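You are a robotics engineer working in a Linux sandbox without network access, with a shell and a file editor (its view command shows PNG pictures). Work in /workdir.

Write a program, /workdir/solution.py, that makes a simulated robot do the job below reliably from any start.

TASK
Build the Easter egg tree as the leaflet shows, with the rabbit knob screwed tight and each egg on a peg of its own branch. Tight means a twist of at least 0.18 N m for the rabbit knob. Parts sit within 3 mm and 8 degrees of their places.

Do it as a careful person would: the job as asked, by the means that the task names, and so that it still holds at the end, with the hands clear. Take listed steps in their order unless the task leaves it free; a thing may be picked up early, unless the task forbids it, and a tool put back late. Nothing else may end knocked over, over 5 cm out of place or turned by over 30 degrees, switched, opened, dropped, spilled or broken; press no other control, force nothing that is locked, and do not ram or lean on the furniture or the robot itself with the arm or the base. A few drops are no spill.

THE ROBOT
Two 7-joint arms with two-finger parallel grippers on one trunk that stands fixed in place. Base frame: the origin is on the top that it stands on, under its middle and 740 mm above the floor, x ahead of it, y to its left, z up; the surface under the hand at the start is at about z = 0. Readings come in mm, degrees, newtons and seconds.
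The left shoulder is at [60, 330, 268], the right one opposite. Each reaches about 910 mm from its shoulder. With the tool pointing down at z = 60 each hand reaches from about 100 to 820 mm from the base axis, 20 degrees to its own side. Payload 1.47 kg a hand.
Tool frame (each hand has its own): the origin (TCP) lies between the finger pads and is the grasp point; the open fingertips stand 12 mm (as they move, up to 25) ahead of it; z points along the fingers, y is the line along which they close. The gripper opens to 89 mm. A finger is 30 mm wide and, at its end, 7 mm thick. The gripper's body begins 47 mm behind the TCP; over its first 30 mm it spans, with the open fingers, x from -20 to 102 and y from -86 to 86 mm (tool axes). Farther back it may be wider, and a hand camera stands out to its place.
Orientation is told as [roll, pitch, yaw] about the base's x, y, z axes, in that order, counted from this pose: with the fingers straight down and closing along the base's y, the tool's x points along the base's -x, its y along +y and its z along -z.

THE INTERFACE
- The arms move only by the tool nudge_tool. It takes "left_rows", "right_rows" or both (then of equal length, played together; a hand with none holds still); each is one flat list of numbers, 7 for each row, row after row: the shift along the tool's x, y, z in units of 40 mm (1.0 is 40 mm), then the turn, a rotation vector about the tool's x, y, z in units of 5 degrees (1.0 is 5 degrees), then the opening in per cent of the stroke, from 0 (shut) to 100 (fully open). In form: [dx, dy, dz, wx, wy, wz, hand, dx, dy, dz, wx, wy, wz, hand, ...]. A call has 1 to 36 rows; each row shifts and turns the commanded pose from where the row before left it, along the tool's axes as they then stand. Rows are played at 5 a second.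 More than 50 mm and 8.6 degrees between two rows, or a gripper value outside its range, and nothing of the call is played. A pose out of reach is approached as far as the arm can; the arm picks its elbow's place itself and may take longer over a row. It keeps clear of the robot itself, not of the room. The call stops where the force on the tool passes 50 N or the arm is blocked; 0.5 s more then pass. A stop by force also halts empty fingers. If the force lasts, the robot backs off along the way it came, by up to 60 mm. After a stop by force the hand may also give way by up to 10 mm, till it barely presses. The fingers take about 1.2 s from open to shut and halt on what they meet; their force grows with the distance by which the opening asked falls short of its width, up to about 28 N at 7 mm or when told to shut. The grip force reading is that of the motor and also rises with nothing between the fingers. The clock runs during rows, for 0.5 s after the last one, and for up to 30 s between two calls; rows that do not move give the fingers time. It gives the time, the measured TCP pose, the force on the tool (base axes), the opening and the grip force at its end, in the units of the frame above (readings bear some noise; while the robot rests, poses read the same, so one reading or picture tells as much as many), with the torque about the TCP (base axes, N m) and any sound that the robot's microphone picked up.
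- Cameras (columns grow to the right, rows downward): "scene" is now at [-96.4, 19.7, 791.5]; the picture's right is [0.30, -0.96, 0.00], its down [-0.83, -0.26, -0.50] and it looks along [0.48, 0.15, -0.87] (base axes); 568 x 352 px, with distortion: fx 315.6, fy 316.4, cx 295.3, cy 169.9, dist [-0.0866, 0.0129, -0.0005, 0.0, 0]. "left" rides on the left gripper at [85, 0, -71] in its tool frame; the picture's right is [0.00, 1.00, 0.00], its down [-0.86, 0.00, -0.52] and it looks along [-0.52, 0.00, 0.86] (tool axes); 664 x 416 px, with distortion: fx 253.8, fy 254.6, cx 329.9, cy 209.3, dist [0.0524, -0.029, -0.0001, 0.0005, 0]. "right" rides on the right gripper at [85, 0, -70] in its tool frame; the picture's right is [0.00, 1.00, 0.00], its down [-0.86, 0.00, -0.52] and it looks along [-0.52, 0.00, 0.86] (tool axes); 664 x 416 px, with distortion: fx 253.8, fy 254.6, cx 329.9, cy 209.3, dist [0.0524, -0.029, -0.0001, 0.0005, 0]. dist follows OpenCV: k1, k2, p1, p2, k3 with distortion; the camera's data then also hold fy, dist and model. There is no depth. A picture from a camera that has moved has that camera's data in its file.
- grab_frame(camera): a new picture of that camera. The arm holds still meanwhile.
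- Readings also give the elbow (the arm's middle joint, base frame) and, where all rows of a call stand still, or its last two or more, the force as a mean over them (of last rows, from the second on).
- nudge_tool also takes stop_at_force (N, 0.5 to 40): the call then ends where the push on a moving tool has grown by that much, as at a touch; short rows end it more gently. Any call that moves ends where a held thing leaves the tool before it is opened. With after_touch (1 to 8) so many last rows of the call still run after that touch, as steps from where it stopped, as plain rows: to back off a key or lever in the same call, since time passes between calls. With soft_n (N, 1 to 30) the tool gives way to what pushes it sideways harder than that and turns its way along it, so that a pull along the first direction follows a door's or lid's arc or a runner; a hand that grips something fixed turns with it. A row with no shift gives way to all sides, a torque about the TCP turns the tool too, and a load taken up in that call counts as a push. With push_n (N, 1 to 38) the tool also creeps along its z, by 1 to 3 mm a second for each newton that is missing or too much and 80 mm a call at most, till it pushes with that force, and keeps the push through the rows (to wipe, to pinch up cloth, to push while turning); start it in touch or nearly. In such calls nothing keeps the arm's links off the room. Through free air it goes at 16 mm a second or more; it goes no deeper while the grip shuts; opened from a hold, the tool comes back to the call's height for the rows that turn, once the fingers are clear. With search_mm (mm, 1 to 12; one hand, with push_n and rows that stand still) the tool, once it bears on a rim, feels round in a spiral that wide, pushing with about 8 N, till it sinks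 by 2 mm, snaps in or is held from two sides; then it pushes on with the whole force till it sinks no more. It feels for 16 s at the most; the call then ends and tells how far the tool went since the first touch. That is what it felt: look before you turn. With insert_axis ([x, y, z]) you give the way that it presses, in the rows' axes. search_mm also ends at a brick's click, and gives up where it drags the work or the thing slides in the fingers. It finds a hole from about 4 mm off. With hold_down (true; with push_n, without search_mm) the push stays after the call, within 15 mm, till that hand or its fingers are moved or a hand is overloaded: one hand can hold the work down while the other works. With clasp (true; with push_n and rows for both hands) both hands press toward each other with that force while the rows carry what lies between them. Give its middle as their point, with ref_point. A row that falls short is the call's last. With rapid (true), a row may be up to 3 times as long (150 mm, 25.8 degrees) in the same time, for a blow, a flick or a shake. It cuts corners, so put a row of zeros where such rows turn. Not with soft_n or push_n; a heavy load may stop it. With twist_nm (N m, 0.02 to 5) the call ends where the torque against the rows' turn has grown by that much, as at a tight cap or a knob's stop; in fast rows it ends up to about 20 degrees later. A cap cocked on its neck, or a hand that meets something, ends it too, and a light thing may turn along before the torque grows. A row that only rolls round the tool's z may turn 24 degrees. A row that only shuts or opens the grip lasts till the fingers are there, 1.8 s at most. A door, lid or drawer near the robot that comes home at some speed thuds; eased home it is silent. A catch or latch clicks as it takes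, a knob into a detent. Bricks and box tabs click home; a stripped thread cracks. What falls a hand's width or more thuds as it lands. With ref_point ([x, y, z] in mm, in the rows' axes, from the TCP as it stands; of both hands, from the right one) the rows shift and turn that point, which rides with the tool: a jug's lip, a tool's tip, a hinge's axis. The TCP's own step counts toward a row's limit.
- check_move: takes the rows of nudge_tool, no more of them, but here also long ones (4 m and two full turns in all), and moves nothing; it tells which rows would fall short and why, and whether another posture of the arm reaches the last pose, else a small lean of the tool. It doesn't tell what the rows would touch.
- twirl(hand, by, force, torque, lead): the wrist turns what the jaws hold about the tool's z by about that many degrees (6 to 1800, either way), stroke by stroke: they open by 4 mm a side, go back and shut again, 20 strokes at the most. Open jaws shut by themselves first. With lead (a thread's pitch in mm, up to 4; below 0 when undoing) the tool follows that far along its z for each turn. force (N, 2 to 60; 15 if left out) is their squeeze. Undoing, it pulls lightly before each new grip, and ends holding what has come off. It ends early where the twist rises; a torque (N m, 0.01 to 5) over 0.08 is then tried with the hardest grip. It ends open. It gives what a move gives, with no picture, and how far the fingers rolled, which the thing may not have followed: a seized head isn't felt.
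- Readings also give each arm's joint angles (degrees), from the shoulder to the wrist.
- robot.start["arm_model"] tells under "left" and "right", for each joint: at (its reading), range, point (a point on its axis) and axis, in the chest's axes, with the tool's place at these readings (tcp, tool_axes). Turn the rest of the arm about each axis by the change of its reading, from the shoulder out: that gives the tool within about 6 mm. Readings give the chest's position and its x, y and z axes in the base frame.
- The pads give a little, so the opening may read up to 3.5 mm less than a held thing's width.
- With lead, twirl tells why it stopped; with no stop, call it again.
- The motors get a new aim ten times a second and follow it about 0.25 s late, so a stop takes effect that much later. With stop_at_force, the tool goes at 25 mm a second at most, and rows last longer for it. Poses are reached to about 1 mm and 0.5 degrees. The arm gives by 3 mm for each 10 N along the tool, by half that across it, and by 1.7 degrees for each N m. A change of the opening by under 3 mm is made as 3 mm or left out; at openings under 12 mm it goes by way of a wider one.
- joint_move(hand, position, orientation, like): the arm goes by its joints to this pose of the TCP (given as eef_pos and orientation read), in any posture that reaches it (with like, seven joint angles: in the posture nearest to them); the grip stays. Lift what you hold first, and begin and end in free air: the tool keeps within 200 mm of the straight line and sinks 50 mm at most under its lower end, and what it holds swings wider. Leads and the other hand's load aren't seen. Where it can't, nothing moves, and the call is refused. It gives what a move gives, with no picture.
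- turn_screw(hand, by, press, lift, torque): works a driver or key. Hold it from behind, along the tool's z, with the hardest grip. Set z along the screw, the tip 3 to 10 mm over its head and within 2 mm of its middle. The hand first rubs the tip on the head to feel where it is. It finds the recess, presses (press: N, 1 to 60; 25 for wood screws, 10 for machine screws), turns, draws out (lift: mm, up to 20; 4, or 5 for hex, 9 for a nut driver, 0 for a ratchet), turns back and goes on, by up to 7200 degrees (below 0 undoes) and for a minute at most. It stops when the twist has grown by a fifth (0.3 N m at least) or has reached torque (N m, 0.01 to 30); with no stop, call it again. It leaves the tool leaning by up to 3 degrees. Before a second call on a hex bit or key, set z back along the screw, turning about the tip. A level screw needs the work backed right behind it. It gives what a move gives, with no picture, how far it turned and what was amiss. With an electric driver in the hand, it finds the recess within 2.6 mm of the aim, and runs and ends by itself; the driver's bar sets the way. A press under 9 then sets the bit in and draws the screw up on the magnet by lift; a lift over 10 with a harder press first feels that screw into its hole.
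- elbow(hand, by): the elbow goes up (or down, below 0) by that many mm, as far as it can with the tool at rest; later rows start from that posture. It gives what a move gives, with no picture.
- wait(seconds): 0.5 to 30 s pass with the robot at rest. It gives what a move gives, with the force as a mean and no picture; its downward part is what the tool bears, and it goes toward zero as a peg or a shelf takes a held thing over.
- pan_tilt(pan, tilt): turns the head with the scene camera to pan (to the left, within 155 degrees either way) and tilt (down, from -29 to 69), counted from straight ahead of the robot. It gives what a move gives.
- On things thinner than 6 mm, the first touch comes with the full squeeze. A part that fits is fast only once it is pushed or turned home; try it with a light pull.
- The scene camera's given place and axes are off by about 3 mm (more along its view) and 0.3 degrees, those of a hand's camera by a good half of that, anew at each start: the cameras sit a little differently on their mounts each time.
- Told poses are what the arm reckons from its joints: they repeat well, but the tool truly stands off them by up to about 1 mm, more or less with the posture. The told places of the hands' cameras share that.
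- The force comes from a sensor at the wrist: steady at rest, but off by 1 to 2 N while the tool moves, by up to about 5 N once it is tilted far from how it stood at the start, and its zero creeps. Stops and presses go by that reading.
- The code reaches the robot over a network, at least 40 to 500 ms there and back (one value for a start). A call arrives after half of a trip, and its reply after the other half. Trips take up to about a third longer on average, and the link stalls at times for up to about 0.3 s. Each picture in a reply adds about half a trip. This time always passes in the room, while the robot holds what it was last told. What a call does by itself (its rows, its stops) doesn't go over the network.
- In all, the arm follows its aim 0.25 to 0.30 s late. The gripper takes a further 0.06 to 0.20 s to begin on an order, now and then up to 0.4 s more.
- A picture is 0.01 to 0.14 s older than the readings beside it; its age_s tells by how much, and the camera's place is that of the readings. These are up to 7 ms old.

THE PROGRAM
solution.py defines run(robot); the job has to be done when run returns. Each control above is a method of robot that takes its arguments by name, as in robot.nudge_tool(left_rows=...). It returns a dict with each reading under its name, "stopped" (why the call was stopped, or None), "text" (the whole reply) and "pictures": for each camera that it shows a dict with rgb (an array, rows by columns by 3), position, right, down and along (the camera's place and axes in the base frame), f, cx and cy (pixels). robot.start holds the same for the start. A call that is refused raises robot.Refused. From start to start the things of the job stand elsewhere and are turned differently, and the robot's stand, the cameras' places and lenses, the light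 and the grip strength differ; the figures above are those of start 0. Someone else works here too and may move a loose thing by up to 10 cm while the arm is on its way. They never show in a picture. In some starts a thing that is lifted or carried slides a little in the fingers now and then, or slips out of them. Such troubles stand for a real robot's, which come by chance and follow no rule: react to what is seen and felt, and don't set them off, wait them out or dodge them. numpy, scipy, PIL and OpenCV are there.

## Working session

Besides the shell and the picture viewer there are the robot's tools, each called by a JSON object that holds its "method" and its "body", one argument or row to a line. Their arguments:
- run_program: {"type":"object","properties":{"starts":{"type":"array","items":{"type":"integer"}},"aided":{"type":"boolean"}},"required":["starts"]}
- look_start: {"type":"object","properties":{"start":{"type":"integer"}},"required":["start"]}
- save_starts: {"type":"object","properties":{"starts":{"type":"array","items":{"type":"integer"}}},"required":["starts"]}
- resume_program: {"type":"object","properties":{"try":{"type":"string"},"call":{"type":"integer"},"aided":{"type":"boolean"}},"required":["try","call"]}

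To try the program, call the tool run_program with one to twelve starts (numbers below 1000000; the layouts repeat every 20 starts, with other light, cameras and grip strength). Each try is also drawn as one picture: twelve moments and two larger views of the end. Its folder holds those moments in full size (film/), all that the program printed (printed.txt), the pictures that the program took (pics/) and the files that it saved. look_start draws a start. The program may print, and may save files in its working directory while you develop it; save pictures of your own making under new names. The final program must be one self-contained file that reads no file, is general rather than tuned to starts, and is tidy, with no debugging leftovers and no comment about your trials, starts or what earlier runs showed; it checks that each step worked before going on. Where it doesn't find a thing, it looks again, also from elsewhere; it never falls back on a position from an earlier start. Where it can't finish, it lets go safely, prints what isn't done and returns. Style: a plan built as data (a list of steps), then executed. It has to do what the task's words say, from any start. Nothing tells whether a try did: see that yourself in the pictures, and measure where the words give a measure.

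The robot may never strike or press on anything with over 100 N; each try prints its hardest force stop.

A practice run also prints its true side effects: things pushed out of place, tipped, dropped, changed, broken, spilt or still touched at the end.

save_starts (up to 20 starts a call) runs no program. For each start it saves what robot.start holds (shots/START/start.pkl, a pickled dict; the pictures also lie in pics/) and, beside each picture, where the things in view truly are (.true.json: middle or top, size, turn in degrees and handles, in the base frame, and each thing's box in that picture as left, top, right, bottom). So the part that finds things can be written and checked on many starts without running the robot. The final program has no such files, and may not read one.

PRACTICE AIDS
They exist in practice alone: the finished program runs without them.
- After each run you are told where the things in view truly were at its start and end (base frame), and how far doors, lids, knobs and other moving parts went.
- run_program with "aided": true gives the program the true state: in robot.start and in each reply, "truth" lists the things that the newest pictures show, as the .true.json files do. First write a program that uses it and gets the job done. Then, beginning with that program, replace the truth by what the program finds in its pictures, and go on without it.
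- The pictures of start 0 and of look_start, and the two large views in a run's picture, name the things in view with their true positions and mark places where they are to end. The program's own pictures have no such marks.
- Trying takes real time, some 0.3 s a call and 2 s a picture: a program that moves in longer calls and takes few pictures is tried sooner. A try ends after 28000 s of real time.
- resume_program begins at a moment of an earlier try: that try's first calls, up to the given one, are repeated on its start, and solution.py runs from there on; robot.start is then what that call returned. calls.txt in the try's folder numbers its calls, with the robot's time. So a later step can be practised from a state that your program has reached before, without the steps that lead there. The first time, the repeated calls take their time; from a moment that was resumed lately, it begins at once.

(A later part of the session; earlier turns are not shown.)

{"method": "run_program", "body": {
  "starts": [72,73,74,75,76,77,78,79,80,81,82,83]
}}

```text
start 72: the program ran to its end; ended at 995 s after 371 calls; force stops 0; side effects: none; picture: runs/033_start72/film.png
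truly, at the start (base frame, mm): egg tree foot middle [388.0, -130.0, 105.0], turned -92.0 degrees; longest branch middle [415.0, 127.0, 13.0], turned 0.0 degrees; wooden bead middle [248.0, -268.0, 17.0], turned -85.0 degrees; pink peg egg middle [230.0, -111.0, 25.0], turned -147.0 degrees; pink peg egg middle [395.0, -297.0, 25.0], turned 146.0 degrees; long branch middle [372.0, 333.0, 13.0], turned 112.0 degrees; wooden bead middle [390.0, -497.0, 17.0], turned -6.0 degrees; blue peg egg middle [533.0, -410.0, 25.0], turned 56.0 degrees; blue peg egg middle [178.0, -231.0, 25.0], turned 56.0 degrees; short branch middle [346.0, 61.0, 13.0], turned 2.0 degrees; wooden bead middle [510.0, -581.0, 17.0], turned 90.0 degrees; yellow peg egg middle [495.0, -316.0, 25.0], turned -4.0 degrees; yellow peg egg middle [504.0, -520.0, 25.0], turned 52.0 degrees; shortest branch middle [398.0, 191.0, 13.0], turned -5.0 degrees; purple peg egg middle [499.0, -114.0, 25.0], turned -155.0 degrees; purple peg egg middle [413.0, -571.0, 25.0], turned -139.0 degrees
truly, at the end (base frame, mm): egg tree foot middle [387.0, -130.0, 105.0], turned -92.0 degrees; longest branch middle [387.0, -129.0, 52.0], turned -93.0 degrees; wooden bead middle [387.0, -130.0, 119.0], turned -59.0 degrees; pink peg egg middle [381.0, -245.0, 79.0], turned -119.0 degrees; pink peg egg middle [393.0, -15.0, 79.0], turned -95.0 degrees; long branch middle [387.0, -130.0, 100.0], turned 177.0 degrees; wooden bead middle [387.0, -130.0, 71.0], turned 51.0 degrees; blue peg egg middle [481.0, -135.0, 127.0], turned 52.0 degrees; blue peg egg middle [294.0, -124.0, 127.0], turned -82.0 degrees; short branch middle [387.0, -130.0, 148.0], turned 86.0 degrees; wooden bead middle [388.0, -130.0, 167.0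], turned -155.0 degrees; yellow peg egg middle [382.0, -200.0, 175.0], turned 9.0 degrees; yellow peg egg middle [391.0, -61.0, 175.0], turned 126.0 degrees; shortest branch middle [387.0, -130.0, 196.0], turned -5.0 degrees; purple peg egg middle [338.0, -125.0, 222.0], turned -144.0 degrees; purple peg egg middle [437.0, -135.0, 222.0], turned -84.0 degrees
Setback in step 'put on bead': the bead is not where it was seen
22 steps done; t=995 cpu=53

start 73: the program ran to its end; ended at 986 s after 371 calls; force stops 0; side effects: none; picture: runs/033_start73/film.png
truly, at the start (base frame, mm): egg tree foot middle [339.0, -15.0, 105.0], turned -102.0 degrees; longest branch middle [433.0, 275.0, 13.0], turned -180.0 degrees; wooden bead middle [364.0, -268.0, 17.0], turned -108.0 degrees; pink peg egg middle [319.0, -456.0, 25.0], turned -101.0 degrees; pink peg egg middle [355.0, -204.0, 25.0], turned 91.0 degrees; long branch middle [520.0, 483.0, 13.0], turned 144.0 degrees; wooden bead middle [455.0, -303.0, 17.0], turned -105.0 degrees; blue peg egg middle [458.0, -442.0, 25.0], turned 48.0 degrees; blue peg egg middle [472.0, -67.0, 25.0], turned 10.0 degrees; short branch middle [284.0, 204.0, 13.0], turned 163.0 degrees; wooden bead middle [646.0, -306.0, 17.0], turned 91.0 degrees; yellow peg egg middle [205.0, -235.0, 25.0], turned 163.0 degrees; yellow peg egg middle [354.0, -352.0, 25.0], turned 4.0 degrees; shortest branch middle [450.0, 207.0, 13.0], turned -1.0 degrees; purple peg egg middle [440.0, -208.0, 25.0], turned 164.0 degrees; rabbit knob middle [68.0, -196.0, 15.0], turned 15.0 degrees
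truly, at the end (base frame, mm): egg tree foot middle [337.0, -16.0, 105.0], turned -102.0 degrees; longest branch middle [337.0, -16.0, 52.0], turned 77.0 degrees; wooden bead middle [338.0, -16.0, 119.0], turned -49.0 degrees; pink peg egg middle [312.0, -128.0, 79.0], turned -161.0 degrees; pink peg egg middle [362.0, 96.0, 79.0], turned 138.0 degrees; long branch middle [337.0, -16.0, 100.0], turned 167.0 degrees; wooden bead middle [337.0, -15.0, 71.0], turned -45.0 degrees; blue peg egg middle [428.0, -37.0, 127.0], turned 94.0 degrees; blue peg egg middle [245.0, 5.0, 127.0], turned -107.0 degrees; short branch middle [337.0, -16.0, 148.0], turned 76.0 degrees; wooden bead middle [338.0, -16.0, 167.0], turned 137.0 degrees; yellow peg egg middle [353.0, 51.0, 175.0], turned -164.0 degrees; yellow peg egg middle [320.0, -85.0, 175.0], turned 50.0 degrees; shortest branch middle [337.0, -16.0, 196.0], turned -14.0 degrees; purple peg egg middle [385.0, -28.0, 222.0], turned 76.0 degrees; purple peg egg middle [288.0, -4.0, 222.0], turned -162.0 degrees
Setback in step 'screw on rabbit knob': there is no clear way for the left hand
Setback in step 'screw on rabbit knob': the rabbit knob lies otherwise than it seemed
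24 steps done; t=986 cpu=58

start 74: the program ran to its end; ended at 1064 s after 395 calls; force stops 0; side effects: none; picture: runs/033_start74/film.png
truly, at the start (base frame, mm): egg tree foot middle [324.0, 116.0, 105.0], turned -13.0 degrees; longest branch middle [345.0, 331.0, 13.0], turned -9.0 degrees; wooden bead middle [332.0, -14.0, 17.0], turned -100.0 degrees; pink peg egg middle [429.0, -68.0, 25.0], turned -134.0 degrees; pink peg egg middle [225.0, -358.0, 25.0], turned -84.0 degrees; long branch middle [179.0, 456.0, 13.0], turned 12.0 degrees; wooden bead middle [480.0, -237.0, 17.0], turned -30.0 degrees; blue peg egg middle [302.0, -373.0, 25.0], turned 49.0 degrees; blue peg egg middle [567.0, -222.0, 25.0], turned 58.0 degrees; short branch middle [241.0, 258.0, 13.0], turned 177.0 degrees; wooden bead middle [262.0, -155.0, 17.0], turned -22.0 degrees; yellow peg egg middle [180.0, -38.0, 25.0], turned -132.0 degrees; yellow peg egg middle [296.0, -299.0, 25.0], turned 131.0 degrees; shortest branch middle [328.0, 627.0, 13.0], turned 88.0 degrees; purple peg egg middle [386.0, -215.0, 25.0], turned 141.0 degrees; purple peg egg middle [190.0, -170.0, 25.0], turned 89.0 degrees
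truly, at the end (base frame, mm): egg tree foot middle [324.0, 119.0, 105.0], turned -12.0 degrees; longest branch middle [324.0, 119.0, 52.0], turned 167.0 degrees; wooden bead middle [325.0, 119.0, 71.0], turned -65.0 degrees; pink peg egg middle [213.0, 146.0, 79.0], turned -87.0 degrees; pink peg egg middle [437.0, 93.0, 79.0], turned -157.0 degrees; long branch middle [325.0, 119.0, 100.0], turned -103.0 degrees; wooden bead middle [324.0, 119.0, 167.0], turned 16.0 degrees; blue peg egg middle [346.0, 211.0, 127.0], turned -8.0 degrees; blue peg egg middle [304.0, 27.0, 127.0], turned 91.0 degrees; short branch middle [324.0, 119.0, 148.0], turned 166.0 degrees; wooden bead middle [325.0, 119.0, 119.0], turned 10.0 degrees; yellow peg egg middle [256.0, 135.0, 175.0], turned -99.0 degrees; yellow peg egg middle [392.0, 103.0, 175.0], turned 162.0 degrees; shortest branch middle [324.0, 118.0, 196.0], turned 76.0 degrees; purple peg egg middle [336.0, 166.0, 222.0], turned 173.0 degrees; purple peg egg middle [312.0, 70.0, 222.0], turned 122.0 degrees
Setback in step 'put on longest branch': the fingers did not close on the longest branch
22 steps done; t=1064 cpu=61

start 75: the program ran to its end; ended at 1106 s after 392 calls; force stops 0; side effects: none; picture: runs/033_start75/film.png
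truly, at the start (base frame, mm): egg tree foot middle [305.0, 89.0, 105.0], turned -9.0 degrees; longest branch middle [423.0, 312.0, 13.0], turned -2.0 degrees; wooden bead middle [168.0, -221.0, 17.0], turned -10.0 degrees; pink peg egg middle [475.0, -39.0, 25.0], turned 152.0 degrees; pink peg egg middle [446.0, -149.0, 25.0], turned -92.0 degrees; long branch middle [198.0, 512.0, 13.0], turned -171.0 degrees; wooden bead middle [458.0, 63.0, 17.0], turned 125.0 degrees; blue peg egg middle [232.0, -135.0, 25.0], turned 4.0 degrees; blue peg egg middle [521.0, -302.0, 25.0], turned 40.0 degrees; short branch middle [367.0, 228.0, 13.0], turned -180.0 degrees; wooden bead middle [315.0, -134.0, 17.0], turned -82.0 degrees; yellow peg egg middle [325.0, -50.0, 25.0], turned -71.0 degrees; yellow peg egg middle [579.0, -233.0, 25.0], turned 36.0 degrees; shortest branch middle [420.0, 370.0, 13.0], turned 5.0 degrees; purple peg egg middle [374.0, -339.0, 25.0], turned 164.0 degrees; purple peg egg middle [357.0, -408.0, 25.0], turned -121.0 degrees
truly, at the end (base frame, mm): egg tree foot middle [303.0, 89.0, 105.0], turned -11.0 degrees; longest branch middle [303.0, 89.0, 52.0], turned -11.0 degrees; wooden bead middle [303.0, 89.0, 167.0], turned 23.0 degrees; pink peg egg middle [190.0, 110.0, 79.0], turned -157.0 degrees; pink peg egg middle [416.0, 69.0, 79.0], turned -73.0 degrees; long branch middle [303.0, 89.0, 100.0], turned 79.0 degrees; wooden bead middle [303.0, 89.0, 119.0], turned 160.0 degrees; blue peg egg middle [285.0, -3.0, 127.0], turned 10.0 degrees; blue peg egg middle [321.0, 181.0, 127.0], turned 104.0 degrees; short branch middle [304.0, 90.0, 148.0], turned 168.0 degrees; wooden bead middle [302.0, 89.0, 71.0], turned -62.0 degrees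; yellow peg egg middle [372.0, 75.0, 175.0], turned -40.0 degrees; yellow peg egg middle [234.0, 104.0, 175.0], turned 100.0 degrees; shortest branch middle [303.0, 89.0, 196.0], turned -102.0 degrees; purple peg egg middle [293.0, 41.0, 223.0], turned -146.0 degrees; purple peg egg middle [314.0, 139.0, 223.0], turned -44.0 degrees
Setback in step 'screw on rabbit knob': the rabbit knob is not where it was seen
22 steps done; t=1106 cpu=49

start 76: the program ran to its end; ended at 1213 s after 406 calls; force stops 0; side effects: none; picture: runs/033_start76/film.png
truly, at the start (base frame, mm): egg tree foot middle [383.0, -145.0, 105.0], turned -92.0 degrees; longest branch middle [298.0, 144.0, 13.0], turned 0.0 degrees; wooden bead middle [341.0, -286.0, 17.0], turned -174.0 degrees; pink peg egg middle [230.0, -177.0, 25.0], turned 115.0 degrees; pink peg egg middle [256.0, -350.0, 25.0], turned 28.0 degrees; long branch middle [551.0, 261.0, 13.0], turned 15.0 degrees; blue peg egg middle [331.0, -468.0, 25.0], turned -53.0 degrees; blue peg egg middle [403.0, -396.0, 25.0], turned 72.0 degrees; short branch middle [380.0, 70.0, 13.0], turned 9.0 degrees; wooden bead middle [493.0, -360.0, 17.0], turned 119.0 degrees; yellow peg egg middle [468.0, -293.0, 25.0], turned 55.0 degrees; yellow peg egg middle [467.0, -581.0, 25.0], turned 42.0 degrees; shortest branch middle [430.0, -2.0, 13.0], turned -13.0 degrees; purple peg egg middle [392.0, -551.0, 25.0], turned 46.0 degrees; purple peg egg middle [588.0, -529.0, 25.0], turned 29.0 degrees; rabbit knob middle [651.0, -426.0, 15.0], turned 105.0 degrees
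truly, at the end (base frame, mm): egg tree foot middle [384.0, -146.0, 105.0], turned -93.0 degrees; longest branch middle [384.0, -146.0, 52.0], turned -93.0 degrees; wooden bead middle [384.0, -145.0, 167.0], turned -134.0 degrees; pink peg egg middle [389.0, -31.0, 79.0], turned -65.0 degrees; pink peg egg middle [378.0, -261.0, 79.0], turned -138.0 degrees; long branch middle [384.0, -146.0, 100.0], turned -3.0 degrees; wooden bead middle [384.0, -146.0, 119.0], turned -62.0 degrees; blue peg egg middle [478.0, -152.0, 127.0], turned -11.0 degrees; blue peg egg middle [290.0, -142.0, 127.0], turned 176.0 degrees; short branch middle [384.0, -145.0, 148.0], turned -94.0 degrees; wooden bead middle [384.0, -146.0, 71.0], turned 162.0 degrees; yellow peg egg middle [387.0, -75.0, 175.0], turned 98.0 degrees; yellow peg egg middle [380.0, -215.0, 175.0], turned 98.0 degrees; shortest branch middle [383.0, -146.0, 196.0], turned -4.0 degrees; purple peg egg middle [334.0, -142.0, 223.0], turned 118.0 degrees; purple peg egg middle [434.0, -150.0, 223.0], turned 69.0 degrees
Setback in step 'screw on rabbit knob': the rabbit knob is not where it was seen
22 steps done; t=1212 cpu=70

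start 77: the program ran to its end; ended at 958 s after 346 calls; force stops 0; side effects: none; picture: runs/033_start77/film.png
truly, at the start (base frame, mm): egg tree foot middle [416.0, 85.0, 105.0], turned -66.0 degrees; longest branch middle [490.0, 329.0, 13.0], turned 178.0 degrees; wooden bead middle [503.0, -311.0, 17.0], turned 124.0 degrees; pink peg egg middle [269.0, -61.0, 25.0], turned -166.0 degrees; pink peg egg middle [433.0, -282.0, 25.0], turned 105.0 degrees; long branch middle [274.0, 477.0, 13.0], turned -165.0 degrees; wooden bead middle [259.0, -166.0, 17.0], turned -21.0 degrees; blue peg egg middle [430.0, -128.0, 25.0], turned 102.0 degrees; blue peg egg middle [420.0, -205.0, 25.0], turned -6.0 degrees; short branch middle [193.0, 226.0, 13.0], turned -68.0 degrees; wooden bead middle [133.0, -237.0, 17.0], turned 76.0 degrees; yellow peg egg middle [483.0, -210.0, 25.0], turned 162.0 degrees; yellow peg egg middle [578.0, -254.0, 25.0], turned -128.0 degrees; shortest branch middle [489.0, 470.0, 13.0], turned 89.0 degrees; purple peg egg middle [494.0, -141.0, 25.0], turned 71.0 degrees; purple peg egg middle [313.0, -383.0, 25.0], turned -180.0 degrees
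truly, at the end (base frame, mm): egg tree foot middle [415.0, 85.0, 105.0], turned -67.0 degrees; longest branch middle [415.0, 85.0, 52.0], turned 113.0 degrees; wooden bead middle [415.0, 85.0, 167.0], turned 173.0 degrees; pink peg egg middle [370.0, 192.0, 79.0], turned -112.0 degrees; pink peg egg middle [460.0, -21.0, 79.0], turned 128.0 degrees; long branch middle [415.0, 85.0, 100.0], turned -158.0 degrees; wooden bead middle [415.0, 86.0, 71.0], turned 2.0 degrees; blue peg egg middle [329.0, 49.0, 127.0], turned 111.0 degrees; blue peg egg middle [503.0, 121.0, 127.0], turned 17.0 degrees; short branch middle [415.0, 85.0, 148.0], turned -68.0 degrees; wooden bead middle [415.0, 85.0, 119.0], turned 113.0 degrees; yellow peg egg middle [390.0, 149.0, 175.0], turned -174.0 degrees; yellow peg egg middle [442.0, 20.0, 174.0], turned -90.0 degrees; shortest branch middle [415.0, 85.0, 196.0], turned 20.0 degrees; purple peg egg middle [368.0, 67.0, 222.0], turned 64.0 degrees; purple peg egg middle [462.0, 103.0, 222.0], turned -129.0 degrees

20 steps done; t=958 cpu=40

start 78: the program ran to its end; ended at 1004 s after 372 calls; force stops 0; side effects: none; picture: runs/033_start78/film.png
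truly, at the start (base frame, mm): egg tree foot middle [408.0, -123.0, 105.0], turned -89.0 degrees; longest branch middle [318.0, 100.0, 13.0], turned -178.0 degrees; wooden bead middle [298.0, -182.0, 17.0], turned 116.0 degrees; pink peg egg middle [338.0, -441.0, 25.0], turned -171.0 degrees; pink peg egg middle [453.0, -535.0, 25.0], turned -77.0 degrees; long branch middle [378.0, 201.0, 13.0], turned -20.0 degrees; wooden bead middle [414.0, -618.0, 17.0], turned 176.0 degrees; blue peg egg middle [217.0, -370.0, 25.0], turned 33.0 degrees; blue peg egg middle [360.0, -275.0, 25.0], turned -76.0 degrees; short branch middle [359.0, 35.0, 13.0], turned -8.0 degrees; wooden bead middle [254.0, -114.0, 17.0], turned -119.0 degrees; yellow peg egg middle [278.0, -280.0, 25.0], turned 118.0 degrees; yellow peg egg middle [343.0, -358.0, 25.0], turned 179.0 degrees; shortest branch middle [432.0, 314.0, 13.0], turned 170.0 degrees; purple peg egg middle [179.0, -196.0, 25.0], turned -92.0 degrees; purple peg egg middle [261.0, -543.0, 25.0], turned -67.0 degrees
truly, at the end (base frame, mm): egg tree foot middle [407.0, -121.0, 105.0], turned -91.0 degrees; longest branch middle [407.0, -120.0, 52.0], turned 89.0 degrees; wooden bead middle [407.0, -120.0, 167.0], turned 144.0 degrees; pink peg egg middle [409.0, -6.0, 79.0], turned -81.0 degrees; pink peg egg middle [405.0, -236.0, 79.0], turned -33.0 degrees; long branch middle [408.0, -120.0, 100.0], turned -1.0 degrees; wooden bead middle [407.0, -120.0, 119.0], turned -104.0 degrees; blue peg egg middle [501.0, -122.0, 127.0], turned 16.0 degrees; blue peg egg middle [314.0, -118.0, 127.0], turned -77.0 degrees; short branch middle [407.0, -120.0, 148.0], turned -92.0 degrees; wooden bead middle [407.0, -120.0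, 71.0], turned -143.0 degrees; yellow peg egg middle [409.0, -50.0, 175.0], turned 132.0 degrees; yellow peg egg middle [405.0, -190.0, 175.0], turned -154.0 degrees; shortest branch middle [407.0, -120.0, 196.0], turned 177.0 degrees; purple peg egg middle [356.0, -118.0, 223.0], turned -62.0 degrees; purple peg egg middle [457.0, -123.0, 223.0], turned 7.0 degrees
Setback in step 'screw on rabbit knob': the fingers did not close on the rabbit knob
22 steps done; t=1004 cpu=59

start 79: the program ran to its end; ended at 1131 s after 411 calls; force stops 0; side effects: none; picture: runs/033_start79/film.png
truly, at the start (base frame, mm): egg tree foot middle [379.0, 60.0, 105.0], turned -90.0 degrees; longest branch middle [414.0, 521.0, 13.0], turned 1.0 degrees; wooden bead middle [493.0, -188.0, 17.0], turned 135.0 degrees; pink peg egg middle [216.0, -228.0, 25.0], turned 21.0 degrees; pink peg egg middle [306.0, -236.0, 25.0], turned -39.0 degrees; long branch middle [388.0, 427.0, 13.0], turned -161.0 degrees; wooden bead middle [208.0, 163.0, 17.0], turned -126.0 degrees; blue peg egg middle [210.0, -129.0, 25.0], turned 138.0 degrees; blue peg egg middle [672.0, -202.0, 25.0], turned 13.0 degrees; short branch middle [382.0, 214.0, 13.0], turned -162.0 degrees; wooden bead middle [339.0, -318.0, 17.0], turned -73.0 degrees; yellow peg egg middle [488.0, 111.0, 25.0], turned -36.0 degrees; yellow peg egg middle [455.0, -289.0, 25.0], turned 59.0 degrees; shortest branch middle [315.0, 303.0, 13.0], turned 162.0 degrees; purple peg egg middle [299.0, -99.0, 25.0], turned -1.0 degrees; purple peg egg middle [603.0, -244.0, 25.0], turned -2.0 degrees
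truly, at the end (base frame, mm): egg tree foot middle [378.0, 57.0, 105.0], turned -90.0 degrees; longest branch middle [378.0, 56.0, 52.0], turned -90.0 degrees; wooden bead middle [378.0, 57.0, 119.0], turned -167.0 degrees; pink peg egg middle [377.0, -59.0, 79.0], turned -39.0 degrees; pink peg egg middle [378.0, 172.0, 79.0], turned 6.0 degrees; long branch middle [378.0, 57.0, 100.0], turned 179.0 degrees; wooden bead middle [378.0, 57.0, 71.0], turned -127.0 degrees; blue peg egg middle [285.0, 59.0, 127.0], turned 152.0 degrees; blue peg egg middle [473.0, 55.0, 127.0], turned 102.0 degrees; short branch middle [379.0, 56.0, 148.0], turned -91.0 degrees; wooden bead middle [378.0, 57.0, 167.0], turned -30.0 degrees; yellow peg egg middle [378.0, -14.0, 175.0], turned -20.0 degrees; yellow peg egg middle [380.0, 127.0, 174.0], turned 104.0 degrees; shortest branch middle [378.0, 56.0, 196.0], turned 178.0 degrees; purple peg egg middle [328.0, 58.0, 222.0], turned 8.0 degrees; purple peg egg middle [428.0, 55.0, 222.0], turned 27.0 degrees
Setback in step 'put on yellow egg': the yellow egg lies otherwise than it seemed
22 steps done; t=1131 cpu=57

start 80: the program ran to its end; ended at 1018 s after 354 calls; force stops 0; side effects: none; picture: runs/033_start80/film.png
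truly, at the start (base frame, mm): egg tree foot middle [415.0, 142.0, 105.0], turned -96.0 degrees; longest branch middle [383.0, 414.0, 13.0], turned 7.0 degrees; wooden bead middle [345.0, 2.0, 17.0], turned 91.0 degrees; pink peg egg middle [402.0, -136.0, 25.0], turned -86.0 degrees; pink peg egg middle [503.0, -200.0, 25.0], turned -98.0 degrees; long branch middle [350.0, 651.0, 13.0], turned -160.0 degrees; wooden bead middle [243.0, -37.0, 17.0], turned 82.0 degrees; blue peg egg middle [295.0, -263.0, 25.0], turned 132.0 degrees; blue peg egg middle [137.0, -42.0, 25.0], turned -175.0 degrees; short branch middle [284.0, 345.0, 13.0], turned -4.0 degrees; wooden bead middle [202.0, 217.0, 17.0], turned 77.0 degrees; yellow peg egg middle [319.0, -158.0, 25.0], turned 175.0 degrees; yellow peg egg middle [482.0, -69.0, 25.0], turned 48.0 degrees; shortest branch middle [394.0, 540.0, 13.0], turned 177.0 degrees; purple peg egg middle [246.0, -133.0, 25.0], turned -177.0 degrees; purple peg egg middle [469.0, -305.0, 25.0], turned 152.0 degrees
truly, at the end (base frame, mm): egg tree foot middle [415.0, 142.0, 105.0], turned -96.0 degrees; longest branch middle [416.0, 142.0, 52.0], turned -97.0 degrees; wooden bead middle [415.0, 142.0, 119.0], turned 84.0 degrees; pink peg egg middle [430.0, 256.0, 79.0], turned -36.0 degrees; pink peg egg middle [402.0, 28.0, 79.0], turned -74.0 degrees; long branch middle [415.0, 142.0, 100.0], turned 173.0 degrees; wooden bead middle [416.0, 142.0, 167.0], turned 120.0 degrees; blue peg egg middle [508.0, 129.0, 127.0], turned -175.0 degrees; blue peg egg middle [322.0, 154.0, 127.0], turned -75.0 degrees; short branch middle [416.0, 142.0, 148.0], turned -97.0 degrees; wooden bead middle [416.0, 142.0, 71.0], turned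 41.0 degrees; yellow peg egg middle [408.0, 73.0, 175.0], turned -163.0 degrees; yellow peg egg middle [425.0, 211.0, 175.0], turned 71.0 degrees; shortest branch middle [415.0, 142.0, 196.0], turned 172.0 degrees; purple peg egg middle [365.0, 148.0, 222.0], turned -138.0 degrees; purple peg egg middle [464.0, 135.0, 222.0], turned -171.0 degrees

20 steps done; t=1018 cpu=57

start 81: the program ran to its end; ended at 1072 s after 376 calls; force stops 0; side effects: none; picture: runs/033_start81/film.png
truly, at the start (base frame, mm): egg tree foot middle [399.0, -111.0, 105.0], turned 12.0 degrees; longest branch middle [401.0, 122.0, 13.0], turned -4.0 degrees; wooden bead middle [384.0, -339.0, 17.0], turned -132.0 degrees; pink peg egg middle [411.0, -430.0, 25.0], turned -127.0 degrees; pink peg egg middle [405.0, -527.0, 25.0], turned -154.0 degrees; long branch middle [252.0, 326.0, 13.0], turned -82.0 degrees; blue peg egg middle [237.0, -578.0, 25.0], turned 40.0 degrees; blue peg egg middle [494.0, -235.0, 25.0], turned 113.0 degrees; short branch middle [410.0, 40.0, 13.0], turned -179.0 degrees; wooden bead middle [209.0, -86.0, 17.0], turned -98.0 degrees; yellow peg egg middle [240.0, -179.0, 25.0], turned -53.0 degrees; yellow peg egg middle [623.0, -438.0, 25.0], turned 75.0 degrees; shortest branch middle [413.0, 215.0, 13.0], turned -4.0 degrees; purple peg egg middle [487.0, -322.0, 25.0], turned 176.0 degrees; purple peg egg middle [295.0, -480.0, 25.0], turned 5.0 degrees; rabbit knob middle [296.0, -318.0, 15.0], turned -131.0 degrees
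truly, at the end (base frame, mm): egg tree foot middle [399.0, -110.0, 105.0], turned 12.0 degrees; longest branch middle [399.0, -109.0, 52.0], turned 11.0 degrees; wooden bead middle [399.0, -110.0, 119.0], turned -101.0 degrees; pink peg egg middle [512.0, -88.0, 79.0], turned -86.0 degrees; pink peg egg middle [287.0, -131.0, 79.0], turned -77.0 degrees; long branch middle [399.0, -110.0, 100.0], turned -79.0 degrees; wooden bead middle [400.0, -110.0, 167.0], turned -40.0 degrees; blue peg egg middle [382.0, -17.0, 127.0], turned 160.0 degrees; blue peg egg middle [417.0, -202.0, 127.0], turned 110.0 degrees; short branch middle [399.0, -110.0, 148.0], turned -170.0 degrees; wooden bead middle [399.0, -109.0, 71.0], turned -117.0 degrees; yellow peg egg middle [468.0, -98.0, 175.0], turned 33.0 degrees; yellow peg egg middle [330.0, -123.0, 175.0], turned 146.0 degrees; shortest branch middle [399.0, -110.0, 196.0], turned -80.0 degrees; purple peg egg middle [391.0, -60.0, 222.0], turned -139.0 degrees; purple peg egg middle [407.0, -159.0, 222.0], turned 60.0 degrees
Setback in step 'put on longest branch': the longest branch slipped out of the right hand
22 steps done; t=1072 cpu=52

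start 82: the program ran to its end; ended at 1094 s after 402 calls; force stops 0; side effects: none; picture: runs/033_start82/film.png
truly, at the start (base frame, mm): egg tree foot middle [329.0, 10.0, 105.0], turned -90.0 degrees; longest branch middle [280.0, 266.0, 13.0], turned -2.0 degrees; wooden bead middle [186.0, 76.0, 17.0], turned -134.0 degrees; pink peg egg middle [410.0, -136.0, 25.0], turned 0.0 degrees; pink peg egg middle [329.0, -325.0, 25.0], turned 124.0 degrees; long branch middle [436.0, 422.0, 13.0], turned -4.0 degrees; wooden bead middle [121.0, -211.0, 17.0], turned 147.0 degrees; blue peg egg middle [445.0, -309.0, 25.0], turned -88.0 degrees; blue peg egg middle [181.0, -316.0, 25.0], turned -95.0 degrees; short branch middle [312.0, 163.0, 13.0], turned 9.0 degrees; wooden bead middle [266.0, -393.0, 17.0], turned 71.0 degrees; yellow peg egg middle [521.0, -259.0, 25.0], turned -37.0 degrees; yellow peg egg middle [220.0, -39.0, 25.0], turned 15.0 degrees; shortest branch middle [212.0, 419.0, 13.0], turned 95.0 degrees; purple peg egg middle [606.0, -315.0, 25.0], turned -154.0 degrees; purple peg egg middle [129.0, -93.0, 25.0], turned -162.0 degrees
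truly, at the end (base frame, mm): egg tree foot middle [328.0, 11.0, 105.0], turned -90.0 degrees; longest branch middle [327.0, 11.0, 52.0], turned 89.0 degrees; pink peg egg middle [329.0, 125.0, 79.0], turned 44.0 degrees; pink peg egg middle [327.0, -104.0, 79.0], turned -147.0 degrees; long branch middle [328.0, 11.0, 100.0], turned -1.0 degrees; blue peg egg middle [234.0, 12.0, 127.0], turned -31.0 degrees; blue peg egg middle [422.0, 9.0, 127.0], turned -123.0 degrees; short branch middle [328.0, 11.0, 148.0], turned -92.0 degrees; wooden bead middle [328.0, 11.0, 167.0], turned 143.0 degrees; yellow peg egg middle [330.0, 81.0, 175.0], turned -9.0 degrees; yellow peg egg middle [326.0, -59.0, 175.0], turned 28.0 degrees; shortest branch middle [328.0, 11.0, 196.0], turned -3.0 degrees; purple peg egg middle [378.0, 8.0, 222.0], turned -113.0 degrees; purple peg egg middle [277.0, 14.0, 222.0], turned -132.0 degrees; rabbit knob middle [328.0, 11.0, 227.0], turned 178.0 degrees
Setback in step 'put on bead': the fingers did not close on the bead
22 steps done; t=1093 cpu=94

start 83: the program ran to its end; ended at 1155 s after 401 calls; force stops 0; side effects: none; picture: runs/033_start83/film.png
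truly, at the start (base frame, mm): egg tree foot middle [282.0, 106.0, 105.0], turned 94.0 degrees; longest branch middle [389.0, 312.0, 13.0], turned 0.0 degrees; wooden bead middle [315.0, -87.0, 17.0], turned -93.0 degrees; pink peg egg middle [220.0, -151.0, 25.0], turned -4.0 degrees; pink peg egg middle [434.0, -119.0, 25.0], turned -157.0 degrees; long branch middle [415.0, 502.0, 13.0], turned 161.0 degrees; wooden bead middle [448.0, -318.0, 17.0], turned 115.0 degrees; blue peg egg middle [115.0, -184.0, 25.0], turned 121.0 degrees; blue peg egg middle [414.0, 125.0, 25.0], turned 175.0 degrees; short branch middle [393.0, 253.0, 13.0], turned -8.0 degrees; wooden bead middle [359.0, -371.0, 17.0], turned 47.0 degrees; yellow peg egg middle [370.0, -273.0, 25.0], turned 175.0 degrees; yellow peg egg middle [493.0, -56.0, 25.0], turned 88.0 degrees; shortest branch middle [279.0, 387.0, 13.0], turned -23.0 degrees; purple peg egg middle [414.0, 37.0, 25.0], turned 126.0 degrees; purple peg egg middle [121.0, -101.0, 25.0], turned -152.0 degrees
truly, at the end (base frame, mm): egg tree foot middle [279.0, 103.0, 105.0], turned 93.0 degrees; longest branch middle [279.0, 104.0, 52.0], turned -88.0 degrees; wooden bead middle [279.0, 104.0, 71.0], turned -91.0 degrees; pink peg egg middle [283.0, -12.0, 79.0], turned 15.0 degrees; pink peg egg middle [274.0, 218.0, 79.0], turned -108.0 degrees; long branch middle [279.0, 104.0, 100.0], turned 2.0 degrees; wooden bead middle [278.0, 103.0, 119.0], turned -178.0 degrees; blue peg egg middle [373.0, 107.0, 127.0], turned 152.0 degrees; blue peg egg middle [186.0, 101.0, 127.0], turned -48.0 degrees; short branch middle [280.0, 103.0, 148.0], turned -89.0 degrees; wooden bead middle [280.0, 104.0, 167.0], turned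 112.0 degrees; yellow peg egg middle [281.0, 33.0, 174.0], turned 167.0 degrees; yellow peg egg middle [278.0, 173.0, 175.0], turned 108.0 degrees; shortest branch middle [279.0, 104.0, 196.0], turned 1.0 degrees; purple peg egg middle [229.0, 104.0, 222.0], turned 166.0 degrees; purple peg egg middle [329.0, 105.0, 222.0], turned -107.0 degrees
Setback in step 'put on longest branch': the hand touched something beside the longest branch
Setback in step 'put on long branch': the long branch slipped out of the left hand
24 steps done; t=1154 cpu=56
```

```bash
cd /workdir/runs; for d in 033_*; do echo "$d $(grep -c twirl $d/log.txt) $(grep twist_nm $d/log.txt | tail -1 | sed 's/.*F=/F=/' | cut -c1-200)"; done; for d in 033_*; do echo "$d catches $(grep -c CATCH $d/log.txt) $(grep ' C #' $d/log.txt | awk '{print $NF}' | sort -n | sed -n '1p;$p' | tr '\n' ' ')"; done
```

```text
033_start72 16 F=[0.1, 0.5, 0.0] M=[-0.06, 0.01, -0.06] w=30.7 q=[16, -17, 15, 134, 5, 63, 9] stopped in row 24 (right hand): the torque grew by the amount asked; the commanded pose is now the measured one
033_start73 16 F=[-1.0, -0.8, 0.1] M=[0.06, -0.09, -0.02] w=30.9 q=[23, -10, 24, 127, 4, 62, 19] stopped in row 27 (right hand): the torque grew by the amount asked; the commanded pose is now the measured one
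033_start74 16 F=[-0.3, 0.2, 0.9] M=[0.02, 0.07, -0.2] w=30.8 q=[34, 10, 28, 106, -6, 65, 10] stopped in row 23 (right hand): the torque grew by the amount asked; the commanded pose is now the measured one
033_start75 16 F=[0.4, 0.1, -0.3] M=[0.05, 0.09, -0.12] w=31.2 q=[27, -26, 16, 141, 7, 64, -6] stopped in row 21 (left hand): the torque grew by the amount asked; the commanded pose is now the measured one
033_start76 16 F=[0.1, 0.4, 0.5] M=[-0.05, 0.02, -0.16] w=31.5 q=[40, 21, 19, 91, -7, 69, 35] stopped in row 13 (left hand): the torque grew by the amount asked; the commanded pose is now the measured one
033_start77 16 F=[0.6, 0.6, 0.7] M=[-0.07, 0.04, -0.05] w=30.8 q=[22, -7, 12, 125, 2, 61, -61] stopped in row 35 (left hand): the torque grew by the amount asked; the commanded pose is now the measured one
033_start78 16 F=[-0.5, 0.2, 0.1] M=[-0.07, 0.02, -0.02] w=30.8 q=[20, -12, 10, 130, 3, 62, -35] stopped in row 12 (right hand): the torque grew by the amount asked; the commanded pose is now the measured one
033_start79 16 F=[0.1, 0.7, 0.2] M=[-0.07, 0.05, -0.18] w=31.6 q=[27, 7, 25, 110, -3, 64, 7] stopped in row 22 (right hand): the torque grew by the amount asked; the commanded pose is now the measured one
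033_start80 16 F=[-0.7, 0.9, 0.3] M=[0.02, -0.01, -0.15] w=31.2 q=[15, -13, 12, 130, 3, 63, -4] stopped in row 22 (left hand): the torque grew by the amount asked; the commanded pose is now the measured one
033_start81 16 F=[-0.1, 0.5, 1.4] M=[-0.07, -0.02, 0.03] w=31.2 q=[32, 17, 24, 96, -8, 68, -3] stopped in row 23 (left hand): the torque grew by the amount asked; the commanded pose is now the measured one
033_start82 16 F=[-0.2, 0.1, 0.9] M=[0.06, -0.01, 0.01] w=30.7 q=[28, -10, 21, 128, 4, 62, -30] stopped in row 27 (left hand): the torque grew by the amount asked; the commanded pose is now the measured one
033_start83 16 F=[-0.4, 0.4, 0.1] M=[-0.02, 0.03, -0.02] w=30.8 q=[33, 4, 30, 113, -2, 63, 34] stopped in row 29 (right hand): the torque grew by the amount asked; the commanded pose is now the measured one
033_start72 catches 1 -1.4 1.9 
033_start73 catches 4 -0.3 1.2 
033_start74 catches 11 -1.5 1.4 
033_start75 catches 2 -1.6 1.7 
033_start76 catches 6 -0.4 1.1 
033_start77 catches 1 -1.2 1.2 
033_start78 catches 5 -0.9 1.1 
033_start79 catches 10 -0.8 1.4 
033_start80 catches 4 -1.1 0.7 
033_start81 catches 2 -1.1 1.7 
033_start82 catches 2 -0.2 1.9 
033_start83 catches 7 -1.7 1.9 
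```

```bash
cd /workdir/runs; for s in 74 78 82 83; do echo "=== $s"; grep -v '^      lag' 033_start$s/log.txt | grep -m1 -B9 -A4 '^Setback' | cut -c1-215 | sed 's/ M=\[[^]]*\]//; s/ q=\[[^]]*\]//'; done
```

```text
=== 74
  #24 t=69 joint l n=0  p=[420.1, 319.2, 359.9] o=[0.0, -0.1, 171.2] F=[0.0, 0.3, 0.2] w=88.8 
  #25 t=73 nudge l n=13  p=[420.6, 320.5, 96.5] o=[0.1, 0.0, 171.6] F=[0.0, 0.3, 0.5] w=42.9 
  #26 t=75 nudge l n=2  p=[420.7, 320.5, 96.6] o=[0.1, 0.1, 171.6] F=[-0.3, 0.3, 0.5] w=88.8 
  #27 picture left
   seen longest branch 345.1 330.6; short branch 240.9 258.5
  #28 t=77 nudge l n=4  p=[420.0, 319.5, 76.9] o=[0.1, 0.1, 171.2] F=[0.1, 0.5, 0.3] w=43.2 
  #29 t=80 nudge l n=11 {'stop_at_force': 5} p=[420.8, 319.6, 27.9] o=[0.1, 0.1, 171.2] F=[0.0, 0.0, 0.5] w=43.2 
  #30 t=82 nudge l n=2  p=[420.8, 319.6, 27.9] o=[0.1, 0.1, 171.2] F=[-0.2, 0.4, 0.5] w=0.0 
  #31 t=84 nudge l n=2  p=[420.8, 319.6, 27.9] o=[0.1, 0.1, 171.2] F=[0.1, 0.2, 0.5] w=42.9 
Setback in step 'put on longest branch': the fingers did not close on the longest branch
 STATE 31 recover
  #32 t=85 nudge l n=3  p=[420.5, 319.6, 57.4] o=[0.1, 0.1, 171.2] F=[-0.1, 0.2, 0.0] w=42.9 
  #33 picture left
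 C #33 longest branch none colour 0.00 contrast 0.00 share 0.13 dz 0.0
=== 78
  #139 t=332 joint r n=0  p=[437.6, -368.2, 359.9] o=[0.0, -0.1, 101.0] F=[-0.3, 0.1, -0.2] w=42.9 
  #140 t=335 nudge r n=13  p=[437.1, -368.3, 96.7] o=[0.1, -0.1, 101.0] F=[-0.3, 0.4, 0.0] w=46.9 
  #141 t=337 nudge r n=2  p=[437.1, -368.4, 96.7] o=[0.1, -0.1, 101.4] F=[-0.4, 0.3, 0.0] w=88.9 
  #142 picture right
   seen pink egg 337.8 -441.5; blue egg 359.0 -274.9; yellow egg 342.9 -358.5; rabbit knob 440.5 -381.3 lying
  #143 t=339 nudge r n=4  p=[437.7, -370.5, 77.0] o=[0.1, -0.1, 102.7] F=[-0.7, 0.2, -0.1] w=46.9 
  #144 t=342 nudge r n=10 {'stop_at_force': 5} p=[437.7, -369.5, 34.7] o=[0.0, -0.1, 102.7] F=[-0.4, 0.2, -0.1] w=46.9 
  #145 t=344 nudge r n=2  p=[437.7, -369.5, 34.6] o=[0.0, -0.1, 102.7] F=[-0.5, 0.2, 0.1] w=0.0 
  #146 t=346 nudge r n=2  p=[437.7, -369.5, 34.6] o=[0.0, -0.1, 102.7] F=[-0.4, 0.4, -0.1] w=46.4 
Setback in step 'screw on rabbit knob': the fingers did not close on the rabbit knob
 STATE 146 recover
  #147 t=347 nudge r n=3  p=[437.1, -369.5, 64.8] o=[0.0, -0.1, 102.7] F=[-0.3, 0.2, -0.4] w=46.4 
  #148 picture right
 C #148 rabbit knob none colour 0.00 contrast 0.00 share 0.00 dz 0.0
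=== 82
  #44 t=123 joint r n=0  p=[188.7, 84.3, 360.1] o=[0.2, -0.1, -120.1] F=[-0.1, 0.0, 0.1] w=43.2 
  #45 t=126 nudge r n=13  p=[188.7, 84.8, 91.3] o=[-0.2, -40.9, -119.7] F=[1.1, -0.7, 1.9] w=48.0 
  #46 t=128 nudge r n=2  p=[188.7, 84.8, 91.3] o=[-0.2, -40.9, -119.7] F=[1.3, -0.6, 1.8] w=88.3 
  #47 picture right
   seen yellow egg 219.0 -39.1; bead 185.8 76.1; purple egg 133.4 -94.5
  #48 t=130 nudge r n=4  p=[191.4, 86.3, 71.2] o=[-0.2, -40.9, -119.7] F=[1.2, -0.6, 1.7] w=48.3 
  #49 t=132 nudge r n=9 {'stop_at_force': 5} p=[190.9, 85.0, 33.6] o=[-0.2, -40.9, -119.7] F=[1.2, -0.7, 1.7] w=48.3 
  #50 t=134 nudge r n=2  p=[190.9, 85.0, 33.6] o=[-0.2, -40.9, -119.7] F=[1.2, -0.6, 1.7] w=0.0 
  #51 t=136 nudge r n=2  p=[190.9, 85.0, 33.6] o=[-0.2, -40.9, -119.7] F=[1.2, -0.6, 1.8] w=47.7 
Setback in step 'put on bead': the fingers did not close on the bead
 STATE 51 recover
  #52 t=137 nudge r n=3  p=[190.7, 84.9, 63.4] o=[-0.2, -40.8, -119.7] F=[1.1, -0.6, 1.6] w=47.7 
  #53 t=139 nudge r n=3  p=[190.2, 84.2, 93.2] o=[-0.2, -40.8, -119.7] F=[1.1, -0.5, 1.7] w=47.7 
  #54 picture right
=== 83
 STATE 5 put_on
 PICK #5 t=17 longest branch [390. 312.   7.] left c=6.6 off=76 lean=-0 roll=3>-34 J3=-0 aside=60 to [287.  29.  67.]
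  #6 t=22 joint l n=0  p=[466.2, 312.1, 359.7] o=[0.0, 0.0, -180.0] F=[-0.2, -0.1, -0.2] w=88.8 
  #7 t=28 nudge l n=13  p=[466.0, 312.1, 96.8] o=[0.0, 0.0, -180.0] F=[-0.1, -0.2, -0.1] w=43.2 
  #8 t=30 nudge l n=2  p=[466.0, 312.1, 96.6] o=[0.0, 0.0, -180.0] F=[-0.2, -0.2, -0.1] w=88.3 
  #9 picture left
   seen blue egg 412.9 124.6; long branch 415.7 501.7; longest branch 389.2 312.1; short branch 393.2 253.3; shortest branch 279.3 387.5
  #10 t=33 nudge l n=4  p=[464.9, 312.1, 76.3] o=[0.0, -0.1, -180.0] F=[-0.1, 0.0, 0.0] w=42.8 
  #11 t=36 nudge l n=11 {'stop_at_force': 5} p=[466.0, 311.9, 38.0] o=[0.1, -0.1, -180.0] F=[-0.2, 0.4, 0.8] w=42.8 stopped in row 10 (left hand): TOUCH
Setback in step 'put on longest branch': the hand touched something beside the longest branch
 STATE 11 recover
  #12 t=37 nudge l n=3  p=[465.2, 311.9, 67.6] o=[0.0, 0.0, -180.0] F=[-0.2, 0.0, -0.1] w=42.8 
  #13 picture left
 C #13 longest branch none colour 0.00 contrast -0.00 share 0.09 dz 0.0
```

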